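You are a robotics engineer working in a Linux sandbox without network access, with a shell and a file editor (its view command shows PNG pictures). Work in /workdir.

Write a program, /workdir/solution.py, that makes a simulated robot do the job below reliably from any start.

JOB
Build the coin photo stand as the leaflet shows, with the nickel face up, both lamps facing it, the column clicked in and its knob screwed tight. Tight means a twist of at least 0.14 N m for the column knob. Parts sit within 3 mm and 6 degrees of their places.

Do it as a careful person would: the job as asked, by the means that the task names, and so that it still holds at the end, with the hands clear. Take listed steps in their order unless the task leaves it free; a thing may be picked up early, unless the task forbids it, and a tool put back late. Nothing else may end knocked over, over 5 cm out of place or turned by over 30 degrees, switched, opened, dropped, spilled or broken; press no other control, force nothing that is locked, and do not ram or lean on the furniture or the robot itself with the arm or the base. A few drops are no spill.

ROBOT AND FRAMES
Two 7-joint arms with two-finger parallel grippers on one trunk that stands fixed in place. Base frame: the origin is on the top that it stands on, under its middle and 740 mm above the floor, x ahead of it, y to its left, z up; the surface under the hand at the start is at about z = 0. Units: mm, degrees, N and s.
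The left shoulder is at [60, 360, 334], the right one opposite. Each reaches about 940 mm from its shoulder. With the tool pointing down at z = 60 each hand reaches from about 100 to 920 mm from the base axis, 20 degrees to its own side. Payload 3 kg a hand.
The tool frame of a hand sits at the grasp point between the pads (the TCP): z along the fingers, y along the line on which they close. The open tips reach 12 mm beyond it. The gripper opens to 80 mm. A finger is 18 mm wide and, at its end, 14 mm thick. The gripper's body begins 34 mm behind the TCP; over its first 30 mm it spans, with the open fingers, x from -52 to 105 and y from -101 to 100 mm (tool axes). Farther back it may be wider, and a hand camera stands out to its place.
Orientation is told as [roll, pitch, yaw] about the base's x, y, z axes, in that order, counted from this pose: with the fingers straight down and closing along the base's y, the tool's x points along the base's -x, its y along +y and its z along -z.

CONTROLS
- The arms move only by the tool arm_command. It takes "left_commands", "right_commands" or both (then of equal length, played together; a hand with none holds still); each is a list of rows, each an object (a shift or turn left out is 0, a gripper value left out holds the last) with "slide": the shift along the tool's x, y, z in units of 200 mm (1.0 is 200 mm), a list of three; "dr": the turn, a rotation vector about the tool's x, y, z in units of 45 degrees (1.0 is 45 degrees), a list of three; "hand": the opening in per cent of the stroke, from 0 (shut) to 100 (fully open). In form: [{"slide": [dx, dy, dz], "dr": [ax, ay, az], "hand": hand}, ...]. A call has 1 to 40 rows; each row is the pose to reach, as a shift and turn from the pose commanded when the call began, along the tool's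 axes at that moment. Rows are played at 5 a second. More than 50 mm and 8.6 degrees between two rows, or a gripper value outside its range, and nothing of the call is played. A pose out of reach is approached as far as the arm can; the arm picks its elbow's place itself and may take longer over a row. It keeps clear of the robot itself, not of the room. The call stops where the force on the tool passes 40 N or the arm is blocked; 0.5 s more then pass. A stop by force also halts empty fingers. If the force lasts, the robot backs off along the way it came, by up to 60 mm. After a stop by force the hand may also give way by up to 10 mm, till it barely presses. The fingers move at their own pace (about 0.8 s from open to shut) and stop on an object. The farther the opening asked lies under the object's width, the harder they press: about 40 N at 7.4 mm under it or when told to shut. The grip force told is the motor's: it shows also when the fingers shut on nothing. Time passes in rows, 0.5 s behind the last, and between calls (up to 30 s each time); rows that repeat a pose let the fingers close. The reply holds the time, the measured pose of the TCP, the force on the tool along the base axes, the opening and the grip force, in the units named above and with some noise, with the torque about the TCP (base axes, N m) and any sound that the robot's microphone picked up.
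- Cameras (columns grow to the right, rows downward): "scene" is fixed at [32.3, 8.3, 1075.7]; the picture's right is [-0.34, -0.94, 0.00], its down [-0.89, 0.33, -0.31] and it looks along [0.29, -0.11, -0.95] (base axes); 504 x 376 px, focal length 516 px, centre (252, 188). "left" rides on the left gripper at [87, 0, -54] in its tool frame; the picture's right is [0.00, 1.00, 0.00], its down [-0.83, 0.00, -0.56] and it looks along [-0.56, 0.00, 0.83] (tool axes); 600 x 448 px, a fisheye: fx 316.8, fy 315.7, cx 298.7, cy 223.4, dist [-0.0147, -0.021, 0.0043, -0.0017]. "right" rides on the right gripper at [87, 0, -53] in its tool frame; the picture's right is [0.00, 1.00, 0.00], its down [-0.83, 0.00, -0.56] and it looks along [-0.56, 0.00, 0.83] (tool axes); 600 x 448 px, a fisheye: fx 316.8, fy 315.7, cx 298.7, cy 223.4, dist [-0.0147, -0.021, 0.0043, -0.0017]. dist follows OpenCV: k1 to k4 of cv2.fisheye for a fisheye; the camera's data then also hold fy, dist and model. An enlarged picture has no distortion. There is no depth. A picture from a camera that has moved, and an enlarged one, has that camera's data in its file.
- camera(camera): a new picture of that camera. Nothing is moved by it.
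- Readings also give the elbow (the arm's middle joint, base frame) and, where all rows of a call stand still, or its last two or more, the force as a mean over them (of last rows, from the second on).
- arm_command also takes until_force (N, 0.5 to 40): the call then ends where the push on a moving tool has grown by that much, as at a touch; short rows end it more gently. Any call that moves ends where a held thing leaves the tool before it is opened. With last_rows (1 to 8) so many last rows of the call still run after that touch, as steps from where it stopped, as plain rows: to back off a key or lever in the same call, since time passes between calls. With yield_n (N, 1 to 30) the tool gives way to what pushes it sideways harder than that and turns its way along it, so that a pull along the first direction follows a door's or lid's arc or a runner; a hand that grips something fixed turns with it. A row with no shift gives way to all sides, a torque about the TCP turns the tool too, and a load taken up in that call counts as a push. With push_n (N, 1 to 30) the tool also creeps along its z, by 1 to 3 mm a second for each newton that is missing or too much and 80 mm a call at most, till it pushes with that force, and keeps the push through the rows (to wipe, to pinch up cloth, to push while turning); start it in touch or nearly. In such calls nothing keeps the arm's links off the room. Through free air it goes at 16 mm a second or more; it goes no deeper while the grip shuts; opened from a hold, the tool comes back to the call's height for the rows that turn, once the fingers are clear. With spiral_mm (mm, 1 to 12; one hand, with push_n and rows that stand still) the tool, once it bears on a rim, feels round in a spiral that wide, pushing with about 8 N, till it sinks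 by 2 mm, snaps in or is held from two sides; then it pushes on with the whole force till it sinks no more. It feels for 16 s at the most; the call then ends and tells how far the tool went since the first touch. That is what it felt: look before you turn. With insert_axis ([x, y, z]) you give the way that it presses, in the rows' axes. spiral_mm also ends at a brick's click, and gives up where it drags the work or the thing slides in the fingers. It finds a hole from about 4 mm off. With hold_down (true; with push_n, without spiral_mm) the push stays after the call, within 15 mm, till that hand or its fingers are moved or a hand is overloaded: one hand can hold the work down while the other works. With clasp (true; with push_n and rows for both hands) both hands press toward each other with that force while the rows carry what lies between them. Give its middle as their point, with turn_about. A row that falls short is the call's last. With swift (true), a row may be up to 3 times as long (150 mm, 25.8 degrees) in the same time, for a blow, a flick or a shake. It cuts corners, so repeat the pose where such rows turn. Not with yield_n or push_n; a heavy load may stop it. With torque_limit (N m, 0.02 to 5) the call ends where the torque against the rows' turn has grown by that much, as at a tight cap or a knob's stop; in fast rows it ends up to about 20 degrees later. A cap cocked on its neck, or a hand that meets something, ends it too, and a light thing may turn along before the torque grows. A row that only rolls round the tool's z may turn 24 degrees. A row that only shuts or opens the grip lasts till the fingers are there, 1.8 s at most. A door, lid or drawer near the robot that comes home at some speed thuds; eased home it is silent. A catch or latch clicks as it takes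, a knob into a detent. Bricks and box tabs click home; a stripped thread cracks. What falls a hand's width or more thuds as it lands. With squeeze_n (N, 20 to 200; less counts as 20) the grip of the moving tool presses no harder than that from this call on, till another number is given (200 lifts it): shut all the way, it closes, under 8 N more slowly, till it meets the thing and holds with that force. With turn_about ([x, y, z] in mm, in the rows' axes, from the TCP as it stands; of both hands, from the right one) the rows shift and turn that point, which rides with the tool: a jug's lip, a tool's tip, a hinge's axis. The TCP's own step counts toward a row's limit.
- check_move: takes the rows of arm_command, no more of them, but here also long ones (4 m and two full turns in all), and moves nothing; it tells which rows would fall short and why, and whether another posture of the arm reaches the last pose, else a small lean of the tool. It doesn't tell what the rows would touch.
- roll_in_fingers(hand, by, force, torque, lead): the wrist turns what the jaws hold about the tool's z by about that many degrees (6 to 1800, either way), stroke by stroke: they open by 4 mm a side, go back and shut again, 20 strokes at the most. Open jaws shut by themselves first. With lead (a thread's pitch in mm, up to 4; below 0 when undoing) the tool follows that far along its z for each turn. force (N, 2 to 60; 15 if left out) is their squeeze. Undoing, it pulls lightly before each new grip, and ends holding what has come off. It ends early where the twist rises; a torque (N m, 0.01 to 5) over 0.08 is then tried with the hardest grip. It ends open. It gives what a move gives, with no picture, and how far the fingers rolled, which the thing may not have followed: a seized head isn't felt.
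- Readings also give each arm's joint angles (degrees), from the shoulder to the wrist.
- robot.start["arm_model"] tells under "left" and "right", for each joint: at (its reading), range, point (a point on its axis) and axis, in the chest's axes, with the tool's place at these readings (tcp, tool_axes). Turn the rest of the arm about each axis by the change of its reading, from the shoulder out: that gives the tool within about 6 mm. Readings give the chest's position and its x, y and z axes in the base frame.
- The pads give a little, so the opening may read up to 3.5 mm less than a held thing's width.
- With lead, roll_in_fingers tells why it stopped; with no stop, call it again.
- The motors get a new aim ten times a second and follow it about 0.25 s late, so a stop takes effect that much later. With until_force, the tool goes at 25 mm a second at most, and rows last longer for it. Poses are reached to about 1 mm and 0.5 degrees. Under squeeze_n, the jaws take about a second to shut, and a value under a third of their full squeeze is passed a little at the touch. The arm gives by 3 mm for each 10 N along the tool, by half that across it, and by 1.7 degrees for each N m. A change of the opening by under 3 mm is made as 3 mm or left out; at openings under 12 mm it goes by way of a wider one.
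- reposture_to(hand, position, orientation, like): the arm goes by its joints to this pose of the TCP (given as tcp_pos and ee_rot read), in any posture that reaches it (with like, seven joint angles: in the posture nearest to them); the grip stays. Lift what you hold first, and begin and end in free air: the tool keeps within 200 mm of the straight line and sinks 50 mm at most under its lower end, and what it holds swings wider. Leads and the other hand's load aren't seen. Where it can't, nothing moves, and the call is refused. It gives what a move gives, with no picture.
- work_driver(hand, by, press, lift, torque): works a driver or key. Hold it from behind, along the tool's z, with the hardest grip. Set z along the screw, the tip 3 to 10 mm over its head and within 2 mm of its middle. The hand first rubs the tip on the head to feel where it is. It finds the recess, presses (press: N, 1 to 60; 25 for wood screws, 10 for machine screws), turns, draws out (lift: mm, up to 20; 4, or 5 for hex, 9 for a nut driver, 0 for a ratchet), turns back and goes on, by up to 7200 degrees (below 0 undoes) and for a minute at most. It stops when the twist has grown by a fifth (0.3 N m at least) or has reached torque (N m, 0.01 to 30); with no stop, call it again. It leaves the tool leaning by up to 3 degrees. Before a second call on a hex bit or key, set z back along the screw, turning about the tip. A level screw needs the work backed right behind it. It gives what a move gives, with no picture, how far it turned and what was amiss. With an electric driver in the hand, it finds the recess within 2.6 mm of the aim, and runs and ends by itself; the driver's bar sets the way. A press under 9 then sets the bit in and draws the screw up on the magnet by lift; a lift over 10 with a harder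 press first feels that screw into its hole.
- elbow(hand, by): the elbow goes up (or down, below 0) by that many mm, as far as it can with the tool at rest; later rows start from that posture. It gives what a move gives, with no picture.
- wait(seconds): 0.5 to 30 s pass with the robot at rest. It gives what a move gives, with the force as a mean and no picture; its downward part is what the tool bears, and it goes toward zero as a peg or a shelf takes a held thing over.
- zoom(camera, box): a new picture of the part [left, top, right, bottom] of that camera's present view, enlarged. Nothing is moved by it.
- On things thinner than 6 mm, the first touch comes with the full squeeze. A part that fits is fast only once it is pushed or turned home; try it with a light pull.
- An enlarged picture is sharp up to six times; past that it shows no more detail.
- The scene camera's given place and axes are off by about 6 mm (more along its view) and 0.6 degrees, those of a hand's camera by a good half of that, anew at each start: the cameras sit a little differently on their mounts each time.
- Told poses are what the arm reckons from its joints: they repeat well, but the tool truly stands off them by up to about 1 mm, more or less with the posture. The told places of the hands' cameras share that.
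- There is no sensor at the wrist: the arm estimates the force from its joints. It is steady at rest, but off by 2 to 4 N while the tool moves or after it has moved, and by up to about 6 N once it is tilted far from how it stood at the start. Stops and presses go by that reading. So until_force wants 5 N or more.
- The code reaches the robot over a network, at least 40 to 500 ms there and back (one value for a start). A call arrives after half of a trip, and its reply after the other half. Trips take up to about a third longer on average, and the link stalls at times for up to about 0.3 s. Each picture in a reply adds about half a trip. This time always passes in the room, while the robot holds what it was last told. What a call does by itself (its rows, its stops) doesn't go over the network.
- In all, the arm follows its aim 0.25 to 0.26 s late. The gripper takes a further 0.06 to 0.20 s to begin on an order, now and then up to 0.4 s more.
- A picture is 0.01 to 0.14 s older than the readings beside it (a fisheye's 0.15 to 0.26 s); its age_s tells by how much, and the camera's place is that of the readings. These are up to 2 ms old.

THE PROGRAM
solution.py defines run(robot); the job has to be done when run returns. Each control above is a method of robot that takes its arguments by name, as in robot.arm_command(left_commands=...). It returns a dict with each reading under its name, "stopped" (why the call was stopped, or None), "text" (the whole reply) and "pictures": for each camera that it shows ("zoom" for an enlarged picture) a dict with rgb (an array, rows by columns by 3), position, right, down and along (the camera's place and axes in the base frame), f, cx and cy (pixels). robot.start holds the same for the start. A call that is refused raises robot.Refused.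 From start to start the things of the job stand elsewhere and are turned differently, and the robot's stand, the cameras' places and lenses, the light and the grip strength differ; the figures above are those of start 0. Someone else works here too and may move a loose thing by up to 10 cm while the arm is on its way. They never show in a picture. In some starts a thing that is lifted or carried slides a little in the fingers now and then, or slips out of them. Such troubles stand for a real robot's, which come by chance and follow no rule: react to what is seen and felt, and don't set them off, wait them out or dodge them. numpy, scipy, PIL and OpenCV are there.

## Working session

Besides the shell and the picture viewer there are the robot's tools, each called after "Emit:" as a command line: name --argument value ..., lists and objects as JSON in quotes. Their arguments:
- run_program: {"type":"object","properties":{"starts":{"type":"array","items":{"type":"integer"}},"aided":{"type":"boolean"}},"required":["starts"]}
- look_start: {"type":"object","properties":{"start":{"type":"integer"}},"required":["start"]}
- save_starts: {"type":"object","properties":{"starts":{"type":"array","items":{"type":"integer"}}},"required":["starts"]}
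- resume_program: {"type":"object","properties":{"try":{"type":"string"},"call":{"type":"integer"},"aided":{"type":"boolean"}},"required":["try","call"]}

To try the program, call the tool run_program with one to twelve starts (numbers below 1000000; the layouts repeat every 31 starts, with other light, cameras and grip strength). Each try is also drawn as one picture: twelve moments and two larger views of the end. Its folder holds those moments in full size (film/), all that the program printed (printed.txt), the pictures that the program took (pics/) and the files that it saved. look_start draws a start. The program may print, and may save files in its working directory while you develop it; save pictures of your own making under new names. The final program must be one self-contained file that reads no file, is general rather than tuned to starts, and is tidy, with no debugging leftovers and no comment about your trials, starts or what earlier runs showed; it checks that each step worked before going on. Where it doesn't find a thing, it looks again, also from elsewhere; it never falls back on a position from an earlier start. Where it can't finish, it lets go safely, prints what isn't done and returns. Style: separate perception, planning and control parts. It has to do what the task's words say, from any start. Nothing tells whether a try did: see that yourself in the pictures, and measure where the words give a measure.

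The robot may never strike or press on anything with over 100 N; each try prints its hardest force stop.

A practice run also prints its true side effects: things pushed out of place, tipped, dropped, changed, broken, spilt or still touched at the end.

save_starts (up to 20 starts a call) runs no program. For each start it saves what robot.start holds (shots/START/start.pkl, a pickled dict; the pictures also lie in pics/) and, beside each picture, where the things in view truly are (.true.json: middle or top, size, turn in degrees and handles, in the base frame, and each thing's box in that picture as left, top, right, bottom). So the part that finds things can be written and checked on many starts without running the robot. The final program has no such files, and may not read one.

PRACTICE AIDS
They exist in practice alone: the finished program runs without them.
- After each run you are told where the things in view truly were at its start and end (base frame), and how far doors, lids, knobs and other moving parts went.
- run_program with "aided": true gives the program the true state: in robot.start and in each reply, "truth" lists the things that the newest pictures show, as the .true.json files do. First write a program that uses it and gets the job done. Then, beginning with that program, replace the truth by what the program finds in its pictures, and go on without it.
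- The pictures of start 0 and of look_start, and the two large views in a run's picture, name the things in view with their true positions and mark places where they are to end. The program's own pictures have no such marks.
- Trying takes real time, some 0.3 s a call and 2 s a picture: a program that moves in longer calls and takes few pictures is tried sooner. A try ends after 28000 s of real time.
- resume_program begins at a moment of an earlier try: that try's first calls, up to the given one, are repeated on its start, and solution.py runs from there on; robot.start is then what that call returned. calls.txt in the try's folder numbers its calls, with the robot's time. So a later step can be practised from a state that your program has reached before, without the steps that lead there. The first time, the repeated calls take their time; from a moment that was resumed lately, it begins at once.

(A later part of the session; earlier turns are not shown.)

```bash
cd /workdir && cat src/i_task.py
```

```text
# ======================================================================================
# Control: looking round
# ======================================================================================

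CLEAR_HEIGHT = 330.0
# Places of the left tool (x, y, yaw, pitch) from which its camera overlooks the table.
SURVEYS = (((393, 430, 0, 20), (484, 300, 0, 33), (350, 170, 0, 17), (452, 30, 0, 28)),
           ((330, 400, -40, 5), (520, 380, -60, 15), (480, 150, -120, 10), (300, 60, -60, 10)))
SEARCH_ORDER = (BASE, LEAFLET, STAGE_BOARD, CAMERA_BOARD, ARM, SPACER, STAGE, COLUMN, CAMERA, TUBE, CAPSULE,
                KNOB, LAMP)


def note(*words):
    pass


def detail(thing):
    return thing.centre, thing.shape.radius + 8


class Scout:
    """Moves the hands' cameras about and keeps the model of the world up to date."""

    def __init__(self, robot):
        self.world = World()
        self.arms = {side: Arm(robot, side, self.world) for side in SIDES}
        self.arm = self.arms["left"]

    def use(self, side):
        """Makes one arm the working arm; the other gets out of its way."""
        for arm in self.arms.values():
            if arm.side != side:
                arm.park()
        self.arm = self.arms[side]
        return self.arm

    def survey(self, stations):
        """Views of the whole table from above."""
        views = []
        for side in sorted(SIDES, key=lambda side: side != self.arm.side):
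            arm, sign = self.use(side), SIDES[side]
            for x, y, yaw, pitch in stations:
                tool = shift(x, sign * y, 318) @ turn(Z, sign * yaw) @ turn(Y, pitch) @ DOWN
                posture = best_posture(side, tool, [], self.world.obstacles(side), arm.posture)[0]
                if posture is not None:
                    arm.travel(tool, posture)
                    views += arm.look()
        return views

    def view(self, thing, earlier, details=1):
        """Views of a thing from a good place that differs from the earlier ones."""
        arm = self.arm
        for tool, posture in plan_look(self.world, arm.side, arm.posture, thing, earlier):
            with suppress(NoWay):
                arm.travel(tool, posture)
                return arm.look(*[detail(thing)] * details)
        return []

    def missing(self):
        return [kind for kind in SEARCH_ORDER if self.world.count(kind) < max(1, STEPS.count(kind))]

    def search(self, views, hints=()):
        """Looks in some views for all things whose place isn't known."""
        world = self.world
        for kind in self.missing() if views else ():
            wanted = max(1, STEPS.count(kind)) - world.count(kind)
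            for _, thing in find(kind, views, world.things, wanted, hints):
                note("found", kind.name, _, thing.centre, thing.pose[:3, 2])
                world.add(thing)

    def explore(self):
        """Finds all things, and how the cameras sit on their mounts."""
        world = self.world
        for arm in self.arms.values():
            arm.go(raised(arm.tool, max(0, CLEAR_HEIGHT - arm.tool[2, 3])))
        views = []
        for stations in SURVEYS:
            views += self.survey(stations)
            if not world.count(BASE):
                world.things = [thing for _, thing in find(BASE, views, [])]
                for base in world.things:
                    calibrate(base, views, (8, 5, 3, 2, 1.2, 0.8))
            self.search(views)
            if not self.missing():
                break
        if not world.count(BASE) or not world.count(LEAFLET):
            raise Setback("the stand's base or the leaflet can't be found")
        world.wall, world.unexplored = find_wall(views), [LOW_LAYER] * bool(self.missing())
        base = world.the(BASE)
        for side in sorted(SIDES, key=lambda side: side != self.arm.side):
            self.use(side)
            close = []
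            for _ in range(3):
                close += self.view(base, close)
            views += close
        calibrate(base, views, (2, 1.2, 0.8, 0.5, 0.35), world.blockers(base))
        self.search(views)
        world.unexplored = []
        for part in world.loose_parts():
            part.views = best_views(part.kind, part.centre, views, 6)
            measure(part, part.views, world.blockers(part))
            orient(part, views, world.blockers(part))

    def track_base(self, views):
        """Follows the base if it has been nudged; raises if neither it nor a part on it shows at its place."""
        world, base = self.world, self.world.the(BASE)
        trial = base.at(base.pose)
        support = measure_base(trial, views, world.blockers(base))
        note("base", support, pose_to_twist(inverse(base.pose) @ trial.pose))
        if support > 0.45:
            world.move_base(trial.pose)
        elif not any(support_in_place(part, views, world.blockers(part)) > 0.55
                     for part in world.parts() if part.seat is not None):
            raise Misplaced(base)

    def check_others(self, views, known):
        """Raises if a wide view shows that some other part has been moved."""
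        for part in self.world.movable_parts():
            if part is not known and has_left(part, views[:1], self.world.blockers(part)):
                if part.seat is not None:
                    self.track_base(views[:1])
                raise Misplaced(part)

    def search_seats(self, lost):
        """Looks for a lost part in and over the seats that it was near."""
        world, kind = self.world, lost.kind
        for seat in world.free_seats(kind) if world.count(BASE) else ():
            goal, views = Thing(kind, world.seat_pose(seat)), []
            if kind in self.missing() and length((goal.centre - lost.centre)[:2]) < 110:
                for _ in range(2):
                    views += self.view(goal, views)
                part = find_at_seat(kind, goal.pose, views, world.blockers())
                if part:
                    world.add(part)
                    if is_home(part, goal.pose) and kind not in FASTENED:
                        part.pose, part.seat = goal.pose, seat

    def find_again(self, lost=None):
        """Looks for what is missing: first round where it was last seen, then all over the table."""
        world, views = self.world, []
        world.forget(lost)
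        self.arm.rise(240)
        world.unexplored = [LOW_LAYER]
        if lost:
            self.search_seats(lost)
        for stations in (None, *SURVEYS)[not lost:]:
            if not self.missing():
                break
            if stations:
                views += self.survey(stations)
            for _ in range(0 if stations else 3):
                views += self.view(Thing(SURROUNDINGS, pose(lost.centre * (1, 1, 0))), views, 0)
            for part in world.loose_parts():
                if has_left(part, views, world.blockers(part)):
                    world.forget(part)
            self.search(views, [lost.centre] if lost else [])
        world.unexplored = []


# ======================================================================================
# Control: the job
# ======================================================================================

HOVER = 9.0
SEATED = 1.5
LIGHT, GENTLE, FIRM = 8.0, 14.0, 36.0       # pushes, in newtons
KNOB_TORQUE, KNOB_LEAD = 0.26, 1.0
NUDGES = [0 * X, *(1.1 * turn(Z, heading)[:3, 0] for heading in (0, 180, 60, 240, 120, 300))]
ATTEMPTS = 12


class Builder(Scout):
    """Carries out the leaflet's steps."""

    def __init__(self, robot):
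        super().__init__(robot)
        self.grasp = None       # the grasp that the hand is at or on its way to
        self.lost = None        # a thing that was found missing from its place

    def build(self):
        """Works till the stand is seen complete; raises if a step fails too often."""
        self.explore()
        attempts = Counter()
        while attempts[steps := self.world.undone()] < ATTEMPTS:
            note("==", steps[0].name if steps else "review", attempts[steps])
            if COLUMN not in steps and not self.world.clicked:
                raise Setback("the column has come out of its catch")
            try:
                self.withdraw()
                self.find_what_is_needed()
                if not self.world.undone():
                    return self.review()
                self.advance(attempts[steps])
            except (Setback, self.arm.robot.Refused) as error:
                self.learn_from(error)
            attempts[steps] += 1
        raise Setback("a step failed too often")

    def learn_from(self, error):
        """Keeps in mind what has to be looked for again, or which grasp has failed."""
        note("SETBACK", error)
        print(f"Trying again: {error}.")
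        if isinstance(error, Misplaced):
            self.lost = error.thing
        elif self.grasp:
            self.world.failures.append((self.grasp, np.inf if isinstance(error, NoWay) else 4))

    def leave(self):
        """Lets go of what is still held and takes the hand away from the work."""
        for _ in range(3):
            try:
                self.withdraw()
                return self.arm.park()
            except (Setback, self.arm.robot.Refused) as error:
                self.learn_from(error)

    def find_what_is_needed(self):
        world, lost = self.world, self.lost
        self.grasp = self.lost = None
        if lost or not world.count(BASE) or world.undone() and not world.next_parts():
            self.find_again(lost)
        if not world.count(BASE) or world.undone() and not world.next_parts():
            raise Setback("a part can't be found")

    def review(self):
        """Looks once more at the parts that stand free on the base."""
        for part in self.world.parts():
            if part.kind in (TUBE, LAMP):
                self.confirm(part, self.view(part, []))

    def advance(self, attempt):
        """Takes the next part to its seat or nearer to it; if it is shut in, moves its neighbour instead."""
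        parts = self.world.next_parts()
        part, needed = parts[attempt // 3 % len(parts)], max(0.3, 0.48 - 0.05 * attempt)
        plan = self.prepare(part, plan_transfer, needed)
        if plan is None:
            part = in_the_way(self.world, part)
            plan = part and self.prepare(part, plan_moving, needed)
        if plan is None:
            raise Setback(f"there is no way to grasp the {parts[0].kind.name}")
        note("plan", part.centre, part.pose[:3, 2], plan[0].side, angle_between(plan[0].tool[:3, 2], -Z), *(["HANDOVER"] if isinstance(plan, Handover) else ["DRAG", plan.way] if isinstance(plan, Drag) else [plan.cost, angle_between(plan.place.tool[:3, 2], -Z), "seat" if plan.seat is not None else plan.goal[:3, 3]]))
        {Transfer: self.carry, Handover: self.hand_over, Drag: self.drag}[type(plan)](part, plan, needed)

    def withdraw(self):
        """Sets down what the hand still holds and lifts the hand off the work."""
        arm, part = self.arm, self.arm.held
        if part:
            if spare_room(arm.tool[None], arm.opening, arm.load, self.world.obstacles(arm.side, part)).min() < 15:
                arm.move(raised(arm.tool, 25 + self.world.depth(part)), SLOW)
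            self.check_hold()
            transfer = plan_putting_away(self.world, part, arm.side, Hold(0, arm.width + 1, inverse(arm.hold)))
            if transfer is None:
                raise Setback(f"there is no place for the {part.kind.name}")
            self.deliver(transfer)
        if arm.opening < 8:
            arm.open(30)
        if spare_room(arm.tool[None], arm.opening, None, self.world.obstacles(arm.side)).min() < 12:
            arm.move(pose(40 * way_out(arm.tool)) @ arm.tool, SLOW)

    def inspect(self, part, views, needed):
        """Refines a part's pose with new views, if they show that it is still there."""
        blockers = self.world.blockers(part)
        trial = part.at(part.pose)
        support = measure(trial, views, blockers)
        note("inspect", support, trial.centre - part.centre)
        if support < needed or length(trial.centre - part.centre) > 8:
            raise Misplaced(part)
        self.check_others(views, part)
        if length(trial.centre - part.centre) > 3:
            part.pose, part.views = trial.pose, []
        part.views = views + part.views[:4]
        measure(part, part.views, blockers)

    def examine(self, part, needed):
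        """Looks at a part from near; from two sides unless it lies flat."""
        seen = []
        for index in range(2):
            views = self.view(part, seen) if index == 0 or not is_flat(part) else []
            if views:
                self.inspect(part, views, needed)
                seen += views
        orient(part, part.views, self.world.blockers(part))

    def prepare(self, part, planner, needed):
        """Examines a part with the arm that suits it; returns what the planner makes of it."""
        def plan(method, cost_of_change):
            unroll(part)
            return method(self.world, part, {side: cost_of_change * (side != self.arm.side) for side in SIDES})

        draft = plan(plan_usual, 1.5)
        self.use(draft.pick.side if draft
                 else max(SIDES, key=lambda side: len(plan_look(self.world, side, PARKED, part))))
        self.examine(part, needed)
        return plan(planner, 5)

    def reach(self, part, grasp, needed):
        """Brings the fingers to a part, with a last look on the way; returns the tool pose that fits it."""
        arm, self.grasp = self.use(grasp.side), grasp
        approach = inverse(part.pose) @ grasp.tool
        arm.open(grasp.opening)
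        arm.travel(pose(APPROACH * way_out(grasp.tool)) @ grasp.tool, grasp.posture)
        self.inspect(part, arm.look(detail(part)), needed)
        tool = part.pose @ approach
        arm.go(pose((APPROACH - 5) * way_out(tool)) @ tool, SLOW)
        arm.move(tool, SLOW, until_force=10)
        if apart(arm.tool, tool) > 3:
            raise Setback("the fingers met something")
        return tool

    def drag(self, part, plan, needed):
        """Pulls a part over the table with a light push on its top."""
        self.reach(part, plan.touch, needed)
        arm = self.arm
        arm.press(LIGHT, 8)
        arm.move(pose(plan.way) @ arm.tool, CREEP, push_n=LIGHT, insert_axis=arm.downward)
        part.pose, part.views = pose(plan.way) @ part.pose, []
        arm.go(raised(arm.tool, APPROACH), SLOW)

    def carry(self, part, transfer, needed):
        self.pick_up(part, transfer.pick, transfer.hold, needed)
        self.deliver(transfer)

    def pick_up(self, part, pick, hold, needed):
        depth, tool = self.world.depth(part), self.reach(part, pick, needed)
        arm = self.arm
        try:
            arm.take(part, hold.width, tool @ inverse(hold.tool))
        except Setback:
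            arm.open(pick.opening + 6)
            raise
        part.views = []
        if depth and not arm.move(raised(arm.commanded, depth), SLOW, until_force=12):
            arm.open(pick.opening)
            raise Setback(f"the {part.kind.name} is stuck in its seat")
        for pace in (SLOW, FAST):
            with suppress(NoWay):
                arm.go(raised(arm.commanded, 30), pace)

    def hand_over(self, part, plan, needed):
        """Takes a part up and passes it to the other hand, which becomes the working one."""
        self.pick_up(part, plan.pick, plan.hold, needed)
        giver, taker = self.arm, self.arms[plan.take.side]
        giver.travel(plan.give.tool, plan.give.posture)
        self.check_hold()
        tool, leaver = part.pose @ plan.new_hold.tool, taker
        taker.open(plan.take.opening)
        taker.travel(tool @ shift(z=-HANDS_APART), plan.take.posture)
        try:
            taker.go(tool @ shift(z=-45))
            if not taker.move(tool, SLOW, until_force=10) or apart(taker.tool, tool) > 4:
                raise Setback("the hands can't meet")
            taker.take(part, plan.new_hold.width, part.pose)
            self.arm, leaver = taker, giver
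        finally:
            leaver.open((plan.give if leaver is giver else plan.take).opening)
            leaver.move(leaver.tool @ shift(z=-40), SLOW)
            leaver.move(leaver.tool @ shift(z=40 - HANDS_APART))
            leaver.park()

    def check_hold(self):
        """Measures how the part sits in the fingers; returns the views."""
        arm, part = self.arm, self.arm.held
        views = arm.look((part.pose[:3, 3], length(part.shape.high[:2]) + 14), detail(part))
        measure_held(part, arm.tool, views, self.world.blockers(part))
        arm.hold = inverse(arm.tool) @ part.pose
        return views

    def aim(self, transfer):
        """Measures the held part and its seat in the same views; returns the part's goal."""
        world, part, views = self.world, self.arm.held, self.check_hold()
        if transfer.seat is None:
            return transfer.goal
        self.track_base(views)
        self.check_others(views, part)
        seat = world.seat_pose(transfer.seat)
        if part.kind is CAMERA:
            guide = world.the(ARM)
            spreads = (1.5, 1.5, 0.3, 0.3, 0.3, 2)
            fit_pose(guide, views, (2, 1.2, 0.7, 0.45), guide.pose, spreads, world.blockers(guide))
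            note("guide", pose_to_twist(inverse(world.seat_pose(guide.seat)) @ guide.pose))
            seat[:2, 3] = (guide.pose @ inverse(guide.seat) @ transfer.seat)[:2, 3]
        goals = [seat @ twin for twin in part.kind.twins]
        return min(goals, key=lambda goal: np.abs(goal - transfer.goal)[:3, :3].sum())

    def line_up(self, goal, height):
        """Brings the held part to a height over its goal; returns the tool's pose that would bring it home."""
        arm, part = self.arm, self.arm.held
        arm.go(raised(goal, height) @ inverse(arm.hold), SLOW)
        miss = (goal[:3, 3] - part.pose[:3, 3]) * (1, 1, 0)
        note("miss", miss)
        return pose(miss * (np.abs(miss) > 0.6)) @ goal @ inverse(arm.hold)

    def lower(self, goal, entry):
        """Lowers the held part onto or into its goal till it meets something."""
        arm, home = self.arm, self.line_up(goal, entry + 5)
        if arm.move(raised(home, entry - 12 if entry > 7 else -7), CREEP, until_force=9) and entry > 7:
            arm.move(raised(home, -7), 4, until_force=11)
        note("down", pose_to_twist(inverse(goal) @ arm.held.pose))

    def ease_in(self, goal):
        """Feels for the way home without a push; returns whether the held part got there."""
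        arm, part, kind = self.arm, self.arm.held, self.arm.held.kind
        for nudge in NUDGES:
            if not arm.feel(raised(self.line_up(pose(nudge) @ goal, kind.entry + 4), kind.drop)):
                self.check_hold()
            note("down", pose_to_twist(inverse(goal) @ part.pose))
            if part.pose[2, 3] - goal[2, 3] < kind.drop + SEATED or not self.world.clicked:
                return True
        return False

    def insert(self, transfer):
        """Brings the held part home; returns its goal, or None if it doesn't go in."""
        arm, part, kind = self.arm, self.arm.held, self.arm.held.kind

        def gap():
            return part.pose[2, 3] - goal[2, 3] - kind.thread

        goal = self.aim(transfer)
        arm.go(raised(goal, kind.entry + HOVER) @ inverse(arm.hold), SLOW)
        goal, stalls = self.aim(transfer), 0
        if kind.drop:
            return goal if self.ease_in(goal) else None
        self.lower(goal, kind.entry)
        while gap() > SEATED and stalls < 2:
            before = gap()
            if stalls and before > max(SEATED + 1, kind.entry - kind.thread - 4):
                arm.press(GENTLE, 8, spiral_mm=3)
            else:
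                arm.press(kind.push if stalls else GENTLE, 8 + int(before / 3))
            self.check_hold()
            note("gap", pose_to_twist(inverse(goal) @ part.pose))
            if length((part.pose - goal)[:2, 3]) > 5:
                return None
            stalls = 0 if gap() < before - 1.5 else stalls + 1
        if kind is COLUMN and (gap() < 6 or self.world.clicked):
            return goal if self.click_in() else None
        return goal if gap() < SEATED + 1 else None

    def click_in(self):
        """Pushes the column home; returns whether it was heard to click."""
        arm, world = self.arm, self.world
        for _ in range(2):
            if not world.clicked:
                arm.press(COLUMN.push, 8)
        if not world.clicked:
            arm.move(raised(arm.tool, -20), CREEP, until_force=FIRM)
        return world.clicked

    def tighten(self):
        """Screws the knob down; returns whether it got tight."""
        arm = self.arm
        lowest = arm.tool[2, 3] - KNOB.thread - 4
        for _ in range(8):
            arm.screw(KNOB_TORQUE, KNOB_LEAD)
            if arm.stopped or arm.tool[2, 3] < lowest:
                break
        return "torque asked for" in arm.text

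    def confirm(self, part, views):
        """Raises unless a part is seen in its seat; before that, it looks from other sides."""
        for look_again in (True, True, False):
            seen = find_at_seat(part.kind, part.pose, views, self.world.blockers(part))
            if seen and is_home(seen, part.pose):
                return self.check_others(views, part)
            views = views + (self.view(part, views) if look_again else [])
        raise Misplaced(part)

    def deliver(self, transfer):
        """Carries the held part to its seat or to a place to set it down, and lets it go there."""
        arm, part, self.grasp = self.arm, self.arm.held, transfer.place
        entry = part.kind.entry if transfer.seat is not None else 0
        like = posture_near(arm.side, raised(transfer.place.tool, entry + 28), transfer.place.posture)
        arm.travel(raised(transfer.goal, entry + 28) @ inverse(arm.hold), like)
        if transfer.seat is None:
            goal = self.aim(transfer)
            self.lower(goal, 0)
        else:
            for _ in range(3):
                goal = self.insert(transfer)
                if goal is not None:
                    break
                arm.go(raised(arm.tool, transfer.goal[2, 3] + entry + 22 - part.pose[2, 3]), SLOW)
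            else:
                raise Setback(f"the {part.kind.name} doesn't go in")
        tight = part.kind is not KNOB or transfer.seat is None or self.tighten()
        arm.open(transfer.place.opening)
        part.pose = settled(part.at(goal)) if transfer.seat is None else goal
        if tight and transfer.seat is not None:
            part.seat, self.world.failures = transfer.seat, []
        with suppress(NoWay):
            arm.go(pose(25 * way_out(arm.tool)) @ arm.tool, SLOW)
            arm.go(pose(30 * way_out(arm.tool)) @ arm.commanded)
        if part.seat is not None and part.kind not in FASTENED:
            self.confirm(part, arm.look(detail(part)))


def run(robot):
    builder = Builder(robot)
    try:
        builder.build()
        print("The stand is built.")
    except Exception as error:
        undone = [kind.name for kind in builder.world.undone()] or ["the last check"]
        print(f"Stopped: {error}. Not done: {', '.join(undone)}.")
        note("FAILED", _tb.format_exc())
    builder.leave()
```

```bash
cd /workdir && cat src/g_plan.py | sed -n 1,400p
```

```text
# ======================================================================================
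# Planning: free space, grasps and routes
# ======================================================================================

NEAR = 25.0
EITHER = dict.fromkeys(SIDES, 0)        # the arms that may be used, each with its cost
APPROACH = 30.0
HANDS_APART = 170.0     # from where a hand comes to take a part from the other
# The room above the table that may be taken by anything, and by a loose part.
HIGH_LAYER, LOW_LAYER = (Body(Shape([Prism(400, 900, 0, height, 530)]), np.eye(4)) for height in (268, 160))


@lru_cache
def hand_points(opening):
    """Points on the hand in the tool frame, and the room that each should keep."""
    parts = ((fingers(opening), 6, 0.0), (PALM, 11, 1.5), (WRIST, 20, 8))
    points = [np.concatenate([np.concatenate([solid.surface(step), solid.rims()]) for solid in shape.solids])
              for shape, step, _ in parts]
    return np.concatenate(points), np.concatenate([np.full(len(some), room)
                                                   for some, (_, _, room) in zip(points, parts)])


def way_out(tool):
    """The direction, as near to upward as can be, in which open fingers leave a part."""
    return unit(Z - tool[2, 1] * tool[:3, 1])


def raised(tool, height):
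    return shift(z=height) @ tool


class Hold(NamedTuple):
    """A way to hold a part, with the tool's pose in the part's frame."""
    cost: float
    width: float
    tool: np.ndarray


class Grasp(NamedTuple):
    """An arm at the place where it takes a part or lets it go."""
    side: str
    tool: np.ndarray
    posture: np.ndarray
    opening: float
    cost: float


class Transfer(NamedTuple):
    """Taking a part up and bringing it to a goal, which is a seat or a place to set it down."""
    pick: Grasp | None
    place: Grasp
    hold: Hold
    goal: np.ndarray
    seat: np.ndarray | None
    cost: float


class Handover(NamedTuple):
    """Taking a part up and passing it to the other hand, which takes it from its top."""
    pick: Grasp
    hold: Hold
    give: Grasp
    take: Grasp
    new_hold: Hold


class Drag(NamedTuple):
    """Pulling a part along a way with the tips of the shut fingers on its top."""
    touch: Grasp
    way: np.ndarray


class World:
    """What stands where, and how much room that leaves."""

    def __init__(self):
        self.things = []
        self.postures = {side: PARKED for side in SIDES}
        self.wall = NEAREST_WALL
        self.unexplored = [HIGH_LAYER]
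        self.clicked = False        # whether the column was last heard to click in
        self.failures = []          # the grasps that failed in the present step, each with its penalty

    def the(self, kind):
        return next(thing for thing in self.things if thing.kind is kind)

    def count(self, kind):
        return sum(thing.kind is kind for thing in self.things)

    def parts(self):
        return [thing for thing in self.things if thing.kind.seats]

    def loose_parts(self):
        return [part for part in self.parts() if part.seat is None]

    def movable_parts(self):
        return [part for part in self.parts() if part.seat is None or part.kind not in FASTENED]

    def next_parts(self):
        """The loose parts that would do for the next step."""
        return [part for part in self.loose_parts() if part.kind in self.undone()[:1]]

    def undone(self):
        """The steps whose parts are not in their seats."""
        seated = [part.kind for part in self.parts() if part.seat is not None]
        return tuple(kind for index, kind in enumerate(STEPS) if STEPS[:index + 1].count(kind) > seated.count(kind))

    def free_seats(self, kind):
        return [seat for seat in kind.seats if not any(thing.seat is seat for thing in self.things)]

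    def forget(self, thing):
        self.things = [other for other in self.things if other is not thing]

    def add(self, thing):
        self.things.append(thing)
        if thing.kind is BASE:
            for part in self.things:
                if part.seat is not None:
                    part.pose = thing.pose @ part.seat

    def move_base(self, place):
        """Gives the base a new pose; the parts on it go along."""
        base = self.the(BASE)
        motion = place @ inverse(base.pose)
        for thing in self.things:
            if thing is base or thing.seat is not None:
                thing.pose = motion @ thing.pose

    def doubt(self, grasp):
        """The cost of a grasp for being like others that have failed."""
        return sum(penalty for failed, penalty in self.failures
                   if failed.side == grasp.side and apart(failed.tool, grasp.tool) < 12)

    def blockers(self, *ignore):
        return [thing.bulk for thing in self.things if thing not in ignore]

    def obstacles(self, side, *ignore, parked=True):
        other = opposite(side)
        arm = arm_body(other, tuple(PARKED if parked else self.postures[other]))
        return [*room_bodies(self.wall), *self.unexplored, arm, *self.blockers(*ignore)]

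    def seat_pose(self, seat):
        return self.the(BASE).pose @ seat

    def depth(self, part):
        """How far a loose part reaches down into one of its seats."""
        offsets = [part.pose[:3, 3] - self.seat_pose(seat)[:3, 3] for seat in part.kind.seats]
        return max([0] + [part.kind.entry - z for x, y, z in offsets if np.hypot(x, y) < 6])


@lru_cache
def room_bodies(wall):
    """The table, the walls, the shelf and the robot's fixed parts."""
    prisms = [Prism(2000, 2000, -200, 0), Prism(200, 2000, 0, 2000, 970), Prism(200, 2000, 715, 2000, 700),
              Prism(2000, 200, 0, 2000, 0, wall - 200), *ROBOT_FEET.shape.solids]
    return [Body(Shape([prism]), np.eye(4)) for prism in prisms]


@lru_cache
def arm_body(side, posture):
    tools, balls = forward(side, posture)
    centres, radii = [*balls[0], transform(tools[0], -60 * Z)], [*BALL_RADII, 115]
    return Body(Shape([Prism(radius, None, z - radius, z + radius, x, y)
                       for (x, y, z), radius in zip(centres, radii)]), np.eye(4))


def gaps(points, rooms, obstacles):
    """For each obstacle and each set of points, the least spare room, up to NEAR."""
    spare = np.full((len(obstacles), len(points)), NEAR)
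    reach = rooms.max() + NEAR
    low, high = points.min((0, 1)) - reach, points.max((0, 1)) + reach
    for row, body in zip(spare, obstacles):
        corners = transform(body.pose, body.shape.vertices)
        first, last = corners.min(0), corners.max(0)
        if np.all(first < high) and np.all(last > low):
            near = (points > first - reach) & (points < last + reach)
            sets, members = np.nonzero(near[..., 0] & near[..., 1] & near[..., 2])
            np.minimum.at(row, sets, body.distance(points[sets, members]) - rooms[members])
    return spare


def nearness(room):
    return 3 * np.maximum(0, 1 - room / 9) ** 2


def crowding(tools, opening, obstacles):
    """The cost of the hand's nearness to obstacles at these tool poses; infinite where it touches."""
    points, rooms = hand_points(round(opening))
    spare = gaps(np.array([transform(tool, points) for tool in tools]), rooms, obstacles).min(1)
    return np.inf if spare.min() < 0 else nearness(spare).sum()


def arm_room(side, postures, obstacles):
    """The least room round an arm's links in each posture."""
    return gaps(forward(side, postures)[1], BALL_RADII, obstacles).min(0)


def best_posture(side, tool, ends, obstacles, start=None):
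    """The best posture at a tool pose from which the arm also gets to the poses `ends`, and its cost."""
    found = postures_for(side, tool)
    costs = strain(found) + (0 if start is None else np.abs(found - start).max(1) / 90)
    order = np.argsort(costs)[:60:2]
    if len(order) == 0:
        return None, np.inf
    for index in order[arm_room(side, found[order], obstacles) > 18][:6]:
        others = [posture_near(side, end, found[index]) for end in ends]
        if all(other is not None and np.abs(other - found[index]).max() < 45
               and arm_room(side, other, obstacles) > 10 for other in others):
            return found[index], costs[index] + strain(np.array([found[index], *others])).max() / 2
    return None, np.inf


def points_down(tool):
    return tool[2, 2] < -0.2 and abs(tool[2, 1]) < 0.6


def tilt_cost(tools):
    return (angle_between(tools[..., :3, 2], -Z) / 35) ** 2


def grasps_at(tool, width, rise, obstacles):
    """For each arm that can, the grasp at a tool pose which it can enter and leave from above.

    `obstacles` names the arms that may be used, each with what it has to keep clear of.
    """
    if not points_down(tool):
        return []
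    sweep = [pose(step * way_out(tool)) @ tool for step in (0, 15, 35, 65)]
    cost, opening, sides = np.inf, width, list(obstacles)
    for spare, extra in ((13, 0), (7, 1.5)):
        if cost > 2 + extra:
            cost, opening = min((cost, opening),
                                (extra + crowding(sweep, width + spare, obstacles[sides[0]]), width + spare))
    if cost == np.inf:
        return []
    found = [(side, *best_posture(side, tool, [raised(tool, rise)], obstacles[side])) for side in sides]
    return [Grasp(side, tool, posture, opening, cost + tilt_cost(tool) + effort) for side, posture, effort in found
            if posture is not None]


def contact(kind, grip, tool):
    """The points, one for each square mm, at which a finger's pad bears on a part."""
    pad = transform(tool, PAD + grip.width / 2 * Y)
    touched = pad[kind.shape.distance(pad) < 0.7]
    slips_off = kind.round and not (np.any(touched[:, 0] > 3) and np.any(touched[:, 0] < -3))
    return touched[:0] if slips_off else touched


@lru_cache
def usual_holds(kind):
    """The holds that suit the fitting of a kind of part, the best first."""
    found = []
    for grip in kind.grips:
        for tilt in grip.tilts:
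            for back in (0, 5, 10, 14) if abs(tilt) >= 30 else (0,):
                tool = pose(grip.point) @ turn(Z, grip.heading) @ DOWN @ turn(Y, tilt) @ shift(z=-back)
                if len(contact(kind, grip, tool)) >= 36:
                    seen_end_on = angle_between(tool[:3, :3] @ CAMERA_MOUNT[:3, 3], Z) < 20
                    cost = grip.cost + min(abs(tilt), 30) / 6 + back / 5 + seen_end_on * grip.point[2] / 6
                    found.append(Hold(cost, grip.width, tool))
    return sorted(found, key=lambda hold: hold.cost)


@lru_cache
def all_holds(kind):
    """Holds all over a kind of part; they cost more the less they touch and the further off its middle."""
    found = []
    for grip in {grip.heading: grip for grip in kind.grips}.values():
        frame = turn(Z, grip.heading)
        corners = transform(inverse(frame), kind.shape.vertices)
        xs, _, zs = (spread(column.min(), column.max(), np.ptp(column) / 7) for column in corners.T)
        for x, z, tilt in itertools.product(xs, zs, range(0, 360, 15)):
            tool = frame @ shift(x, 0, z) @ turn(Y, tilt) @ shift(z=-PAD[:, 2].max())
            touched = contact(kind, grip, tool)
            if len(touched) >= 32:
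                lever = length(cross(touched.mean(0) - kind.shape.centre, tool[:3, 1]))
                found.append(Hold(200 / len(touched) + lever / 12, grip.width, tool))
    return found


def approaches(part, hold):
    """The tool poses, with their costs, that lead to a hold. Closing fingers right a leaning part a little."""
    rolls = (0,) if is_flat(part, 4) else (0, 10, -10)
    tools = [(place @ hold.tool @ about(8 * Z, turn(X, roll)), abs(roll) / 4)
             for roll in rolls for place in same_poses(part)]
    return [(tool, cost) for tool, cost in tools if points_down(tool)]


def holds_with_room(world, part):
    """Of all holds of a part, those for which the hand has room, the best first."""
    obstacles, found = world.obstacles("left"), []
    for hold in all_holds(part.kind):
        with suppress(ValueError):
            tools, costs = map(np.array, zip(*approaches(part, hold)))
            room = spare_room(tools, hold.width + 7, None, obstacles).min(0)
            found.append((hold.cost + (costs + tilt_cost(tools) + nearness(room))[room > 0].min(), hold))
    return [hold for _, hold in sorted(found, key=lambda entry: entry[0])]


def picks(world, part, hold, sides):
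    """For each arm that can, its best grasp of a part in a given hold; the best first."""
    obstacles = {side: world.obstacles(side) for side in sides}
    found = [grasp._replace(cost=grasp.cost + cost + sides[grasp.side] + world.doubt(grasp))
             for tool, cost in approaches(part, hold) for grasp in grasps_at(tool, hold.width, 90, obstacles)]
    found.sort(key=lambda grasp: grasp.cost)
    return [grasp for index, grasp in enumerate(found)
            if grasp.cost < np.inf and all(grasp.side != better.side for better in found[:index])]


def best_place(world, part, goals, hold, side, rise):
    """The best grasp for letting a part go at one of the goals, and that goal."""
    others = world.obstacles(side, part)
    found = [(grasp._replace(cost=grasp.cost + world.doubt(grasp)), goal) for goal in goals
             for grasp in grasps_at(goal @ hold.tool, hold.width, rise, {side: [*others, Body(part.shape, goal)]})]
    return min(found, key=lambda entry: entry[0].cost, default=(None, None))


def plan_fitting(world, part, sides, limit):
    """The best transfer of a part straight to a free seat, if one costs less than the limit."""
    kind, best = part.kind, None
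    for hold in usual_holds(kind):
        camera_below = hold.tool[2, 0] < -0.6
        if hold.cost >= limit or camera_below or kind is KNOB and hold.tool[2, 2] > -0.999:
            continue
        for pick in picks(world, part, hold, sides):
            for seat in world.free_seats(kind) if hold.cost + pick.cost < limit else ():
                goals = [world.seat_pose(seat) @ twin for twin in kind.twins]
                place, goal = best_place(world, part, goals, hold, pick.side, kind.entry + 45)
                if place and hold.cost + pick.cost + place.cost < limit:
                    limit = hold.cost + pick.cost + place.cost
                    best = Transfer(pick, place, hold, goal, seat, limit)
    return best


def free_spots(world, part):
    """Places on the table or on a board where a part may be set down, the best first."""
    grid = np.array([(x, y, 0.0) for x in range(170, 620, 20) for y in range(-520, 340, 20)])
    boards = [thing for thing in world.things if thing.kind in (STAGE_BOARD, CAMERA_BOARD)]
    for board in boards:
        inset = np.abs(transform(inverse(board.pose), grid)[:, :2]) - board.shape.high[:2]
        grid[inset.max(1) < -25, 2] = BOARD_TOP
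    others = [body for body in world.obstacles("left", part) if body.shape.high[2] > 0]
    low, high = (np.min([body.distance(grid + z * Z) for body in others], 0) for z in (4, 60))
    on_board = grid[:, 2] > 0
    holders = [Body(Shape(board.shape.solids[1:]), board.pose) for board in boards]
    low[on_board] = np.min([body.distance(grid[on_board] + 4 * Z)
                            for body in (*holders, *world.blockers(part, *boards))], 0)
    worth = (np.minimum(low, 70) + np.minimum(high, 110) - length(grid - world.the(BASE).centre) / 8
             - np.maximum(0, 280 - grid[:, 0]))
    spots = []
    for index in np.argsort(-worth):
        if low[index] > 42 and all(length(grid[index] - spot) > 55 for spot in spots):
            spots.append(grid[index])
    return spots


def level_rests(part, hold, rest):
    """The poses of a way of resting at which the fingers of a hold close level and point downward."""
    slants = {tuple(np.round((twin @ hold.tool)[2, :3], 1)): twin for twin in same_poses(part.at(rest))}
    return [twin for slant, twin in slants.items() if abs(slant[1]) < 0.15 and slant[2] < 0]


def place_at_spot(world, part, hold, side, rests, spot):
    """The best grasp for letting a part go at a spot, in any heading, and the part's pose there."""
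    goals = [resting(part.kind, turn(Z, heading) @ rest, spot, spot[2])
             for heading in range(0, 360, 30) for rest in rests]
    return best_place(world, part, goals, hold, side, 60)


def plan_putting_away(world, part, side, hold):
    """A transfer that sets down a part which is in the hand already; upright if that can be.

    Where the fingers reach under the part, it is let go from a little higher.
    """
    rests, spots = part.kind.rests + part.kind.rare_rests, free_spots(world, part)
    for height, rest, spot in itertools.product((0, 7, 14), rests, spots):
        place, goal = place_at_spot(world, part, hold, side, level_rests(part, hold, rest), spot + height * Z)
        if place and place.cost < np.inf:
            return Transfer(None, place, hold, goal, None, place.cost)
    return None


@contextmanager
def supposed(part, place):
    """Gives a part another pose for the time of a trial."""
    now, part.pose = part.pose, place
    try:
        yield
    finally:
        part.pose = now


def plan_setting_down(world, part, sides, holds, rest, is_useful, first_will_do=False):
    """The best transfer that sets a part down in a given way of resting, at a useful place."""
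    best, limit, spots = None, np.inf, free_spots(world, part)[:14]
    for hold in holds:
        rests = level_rests(part, hold, rest)
        for pick in picks(world, part, hold, sides) if rests and hold.cost + 4 < limit else ():
```

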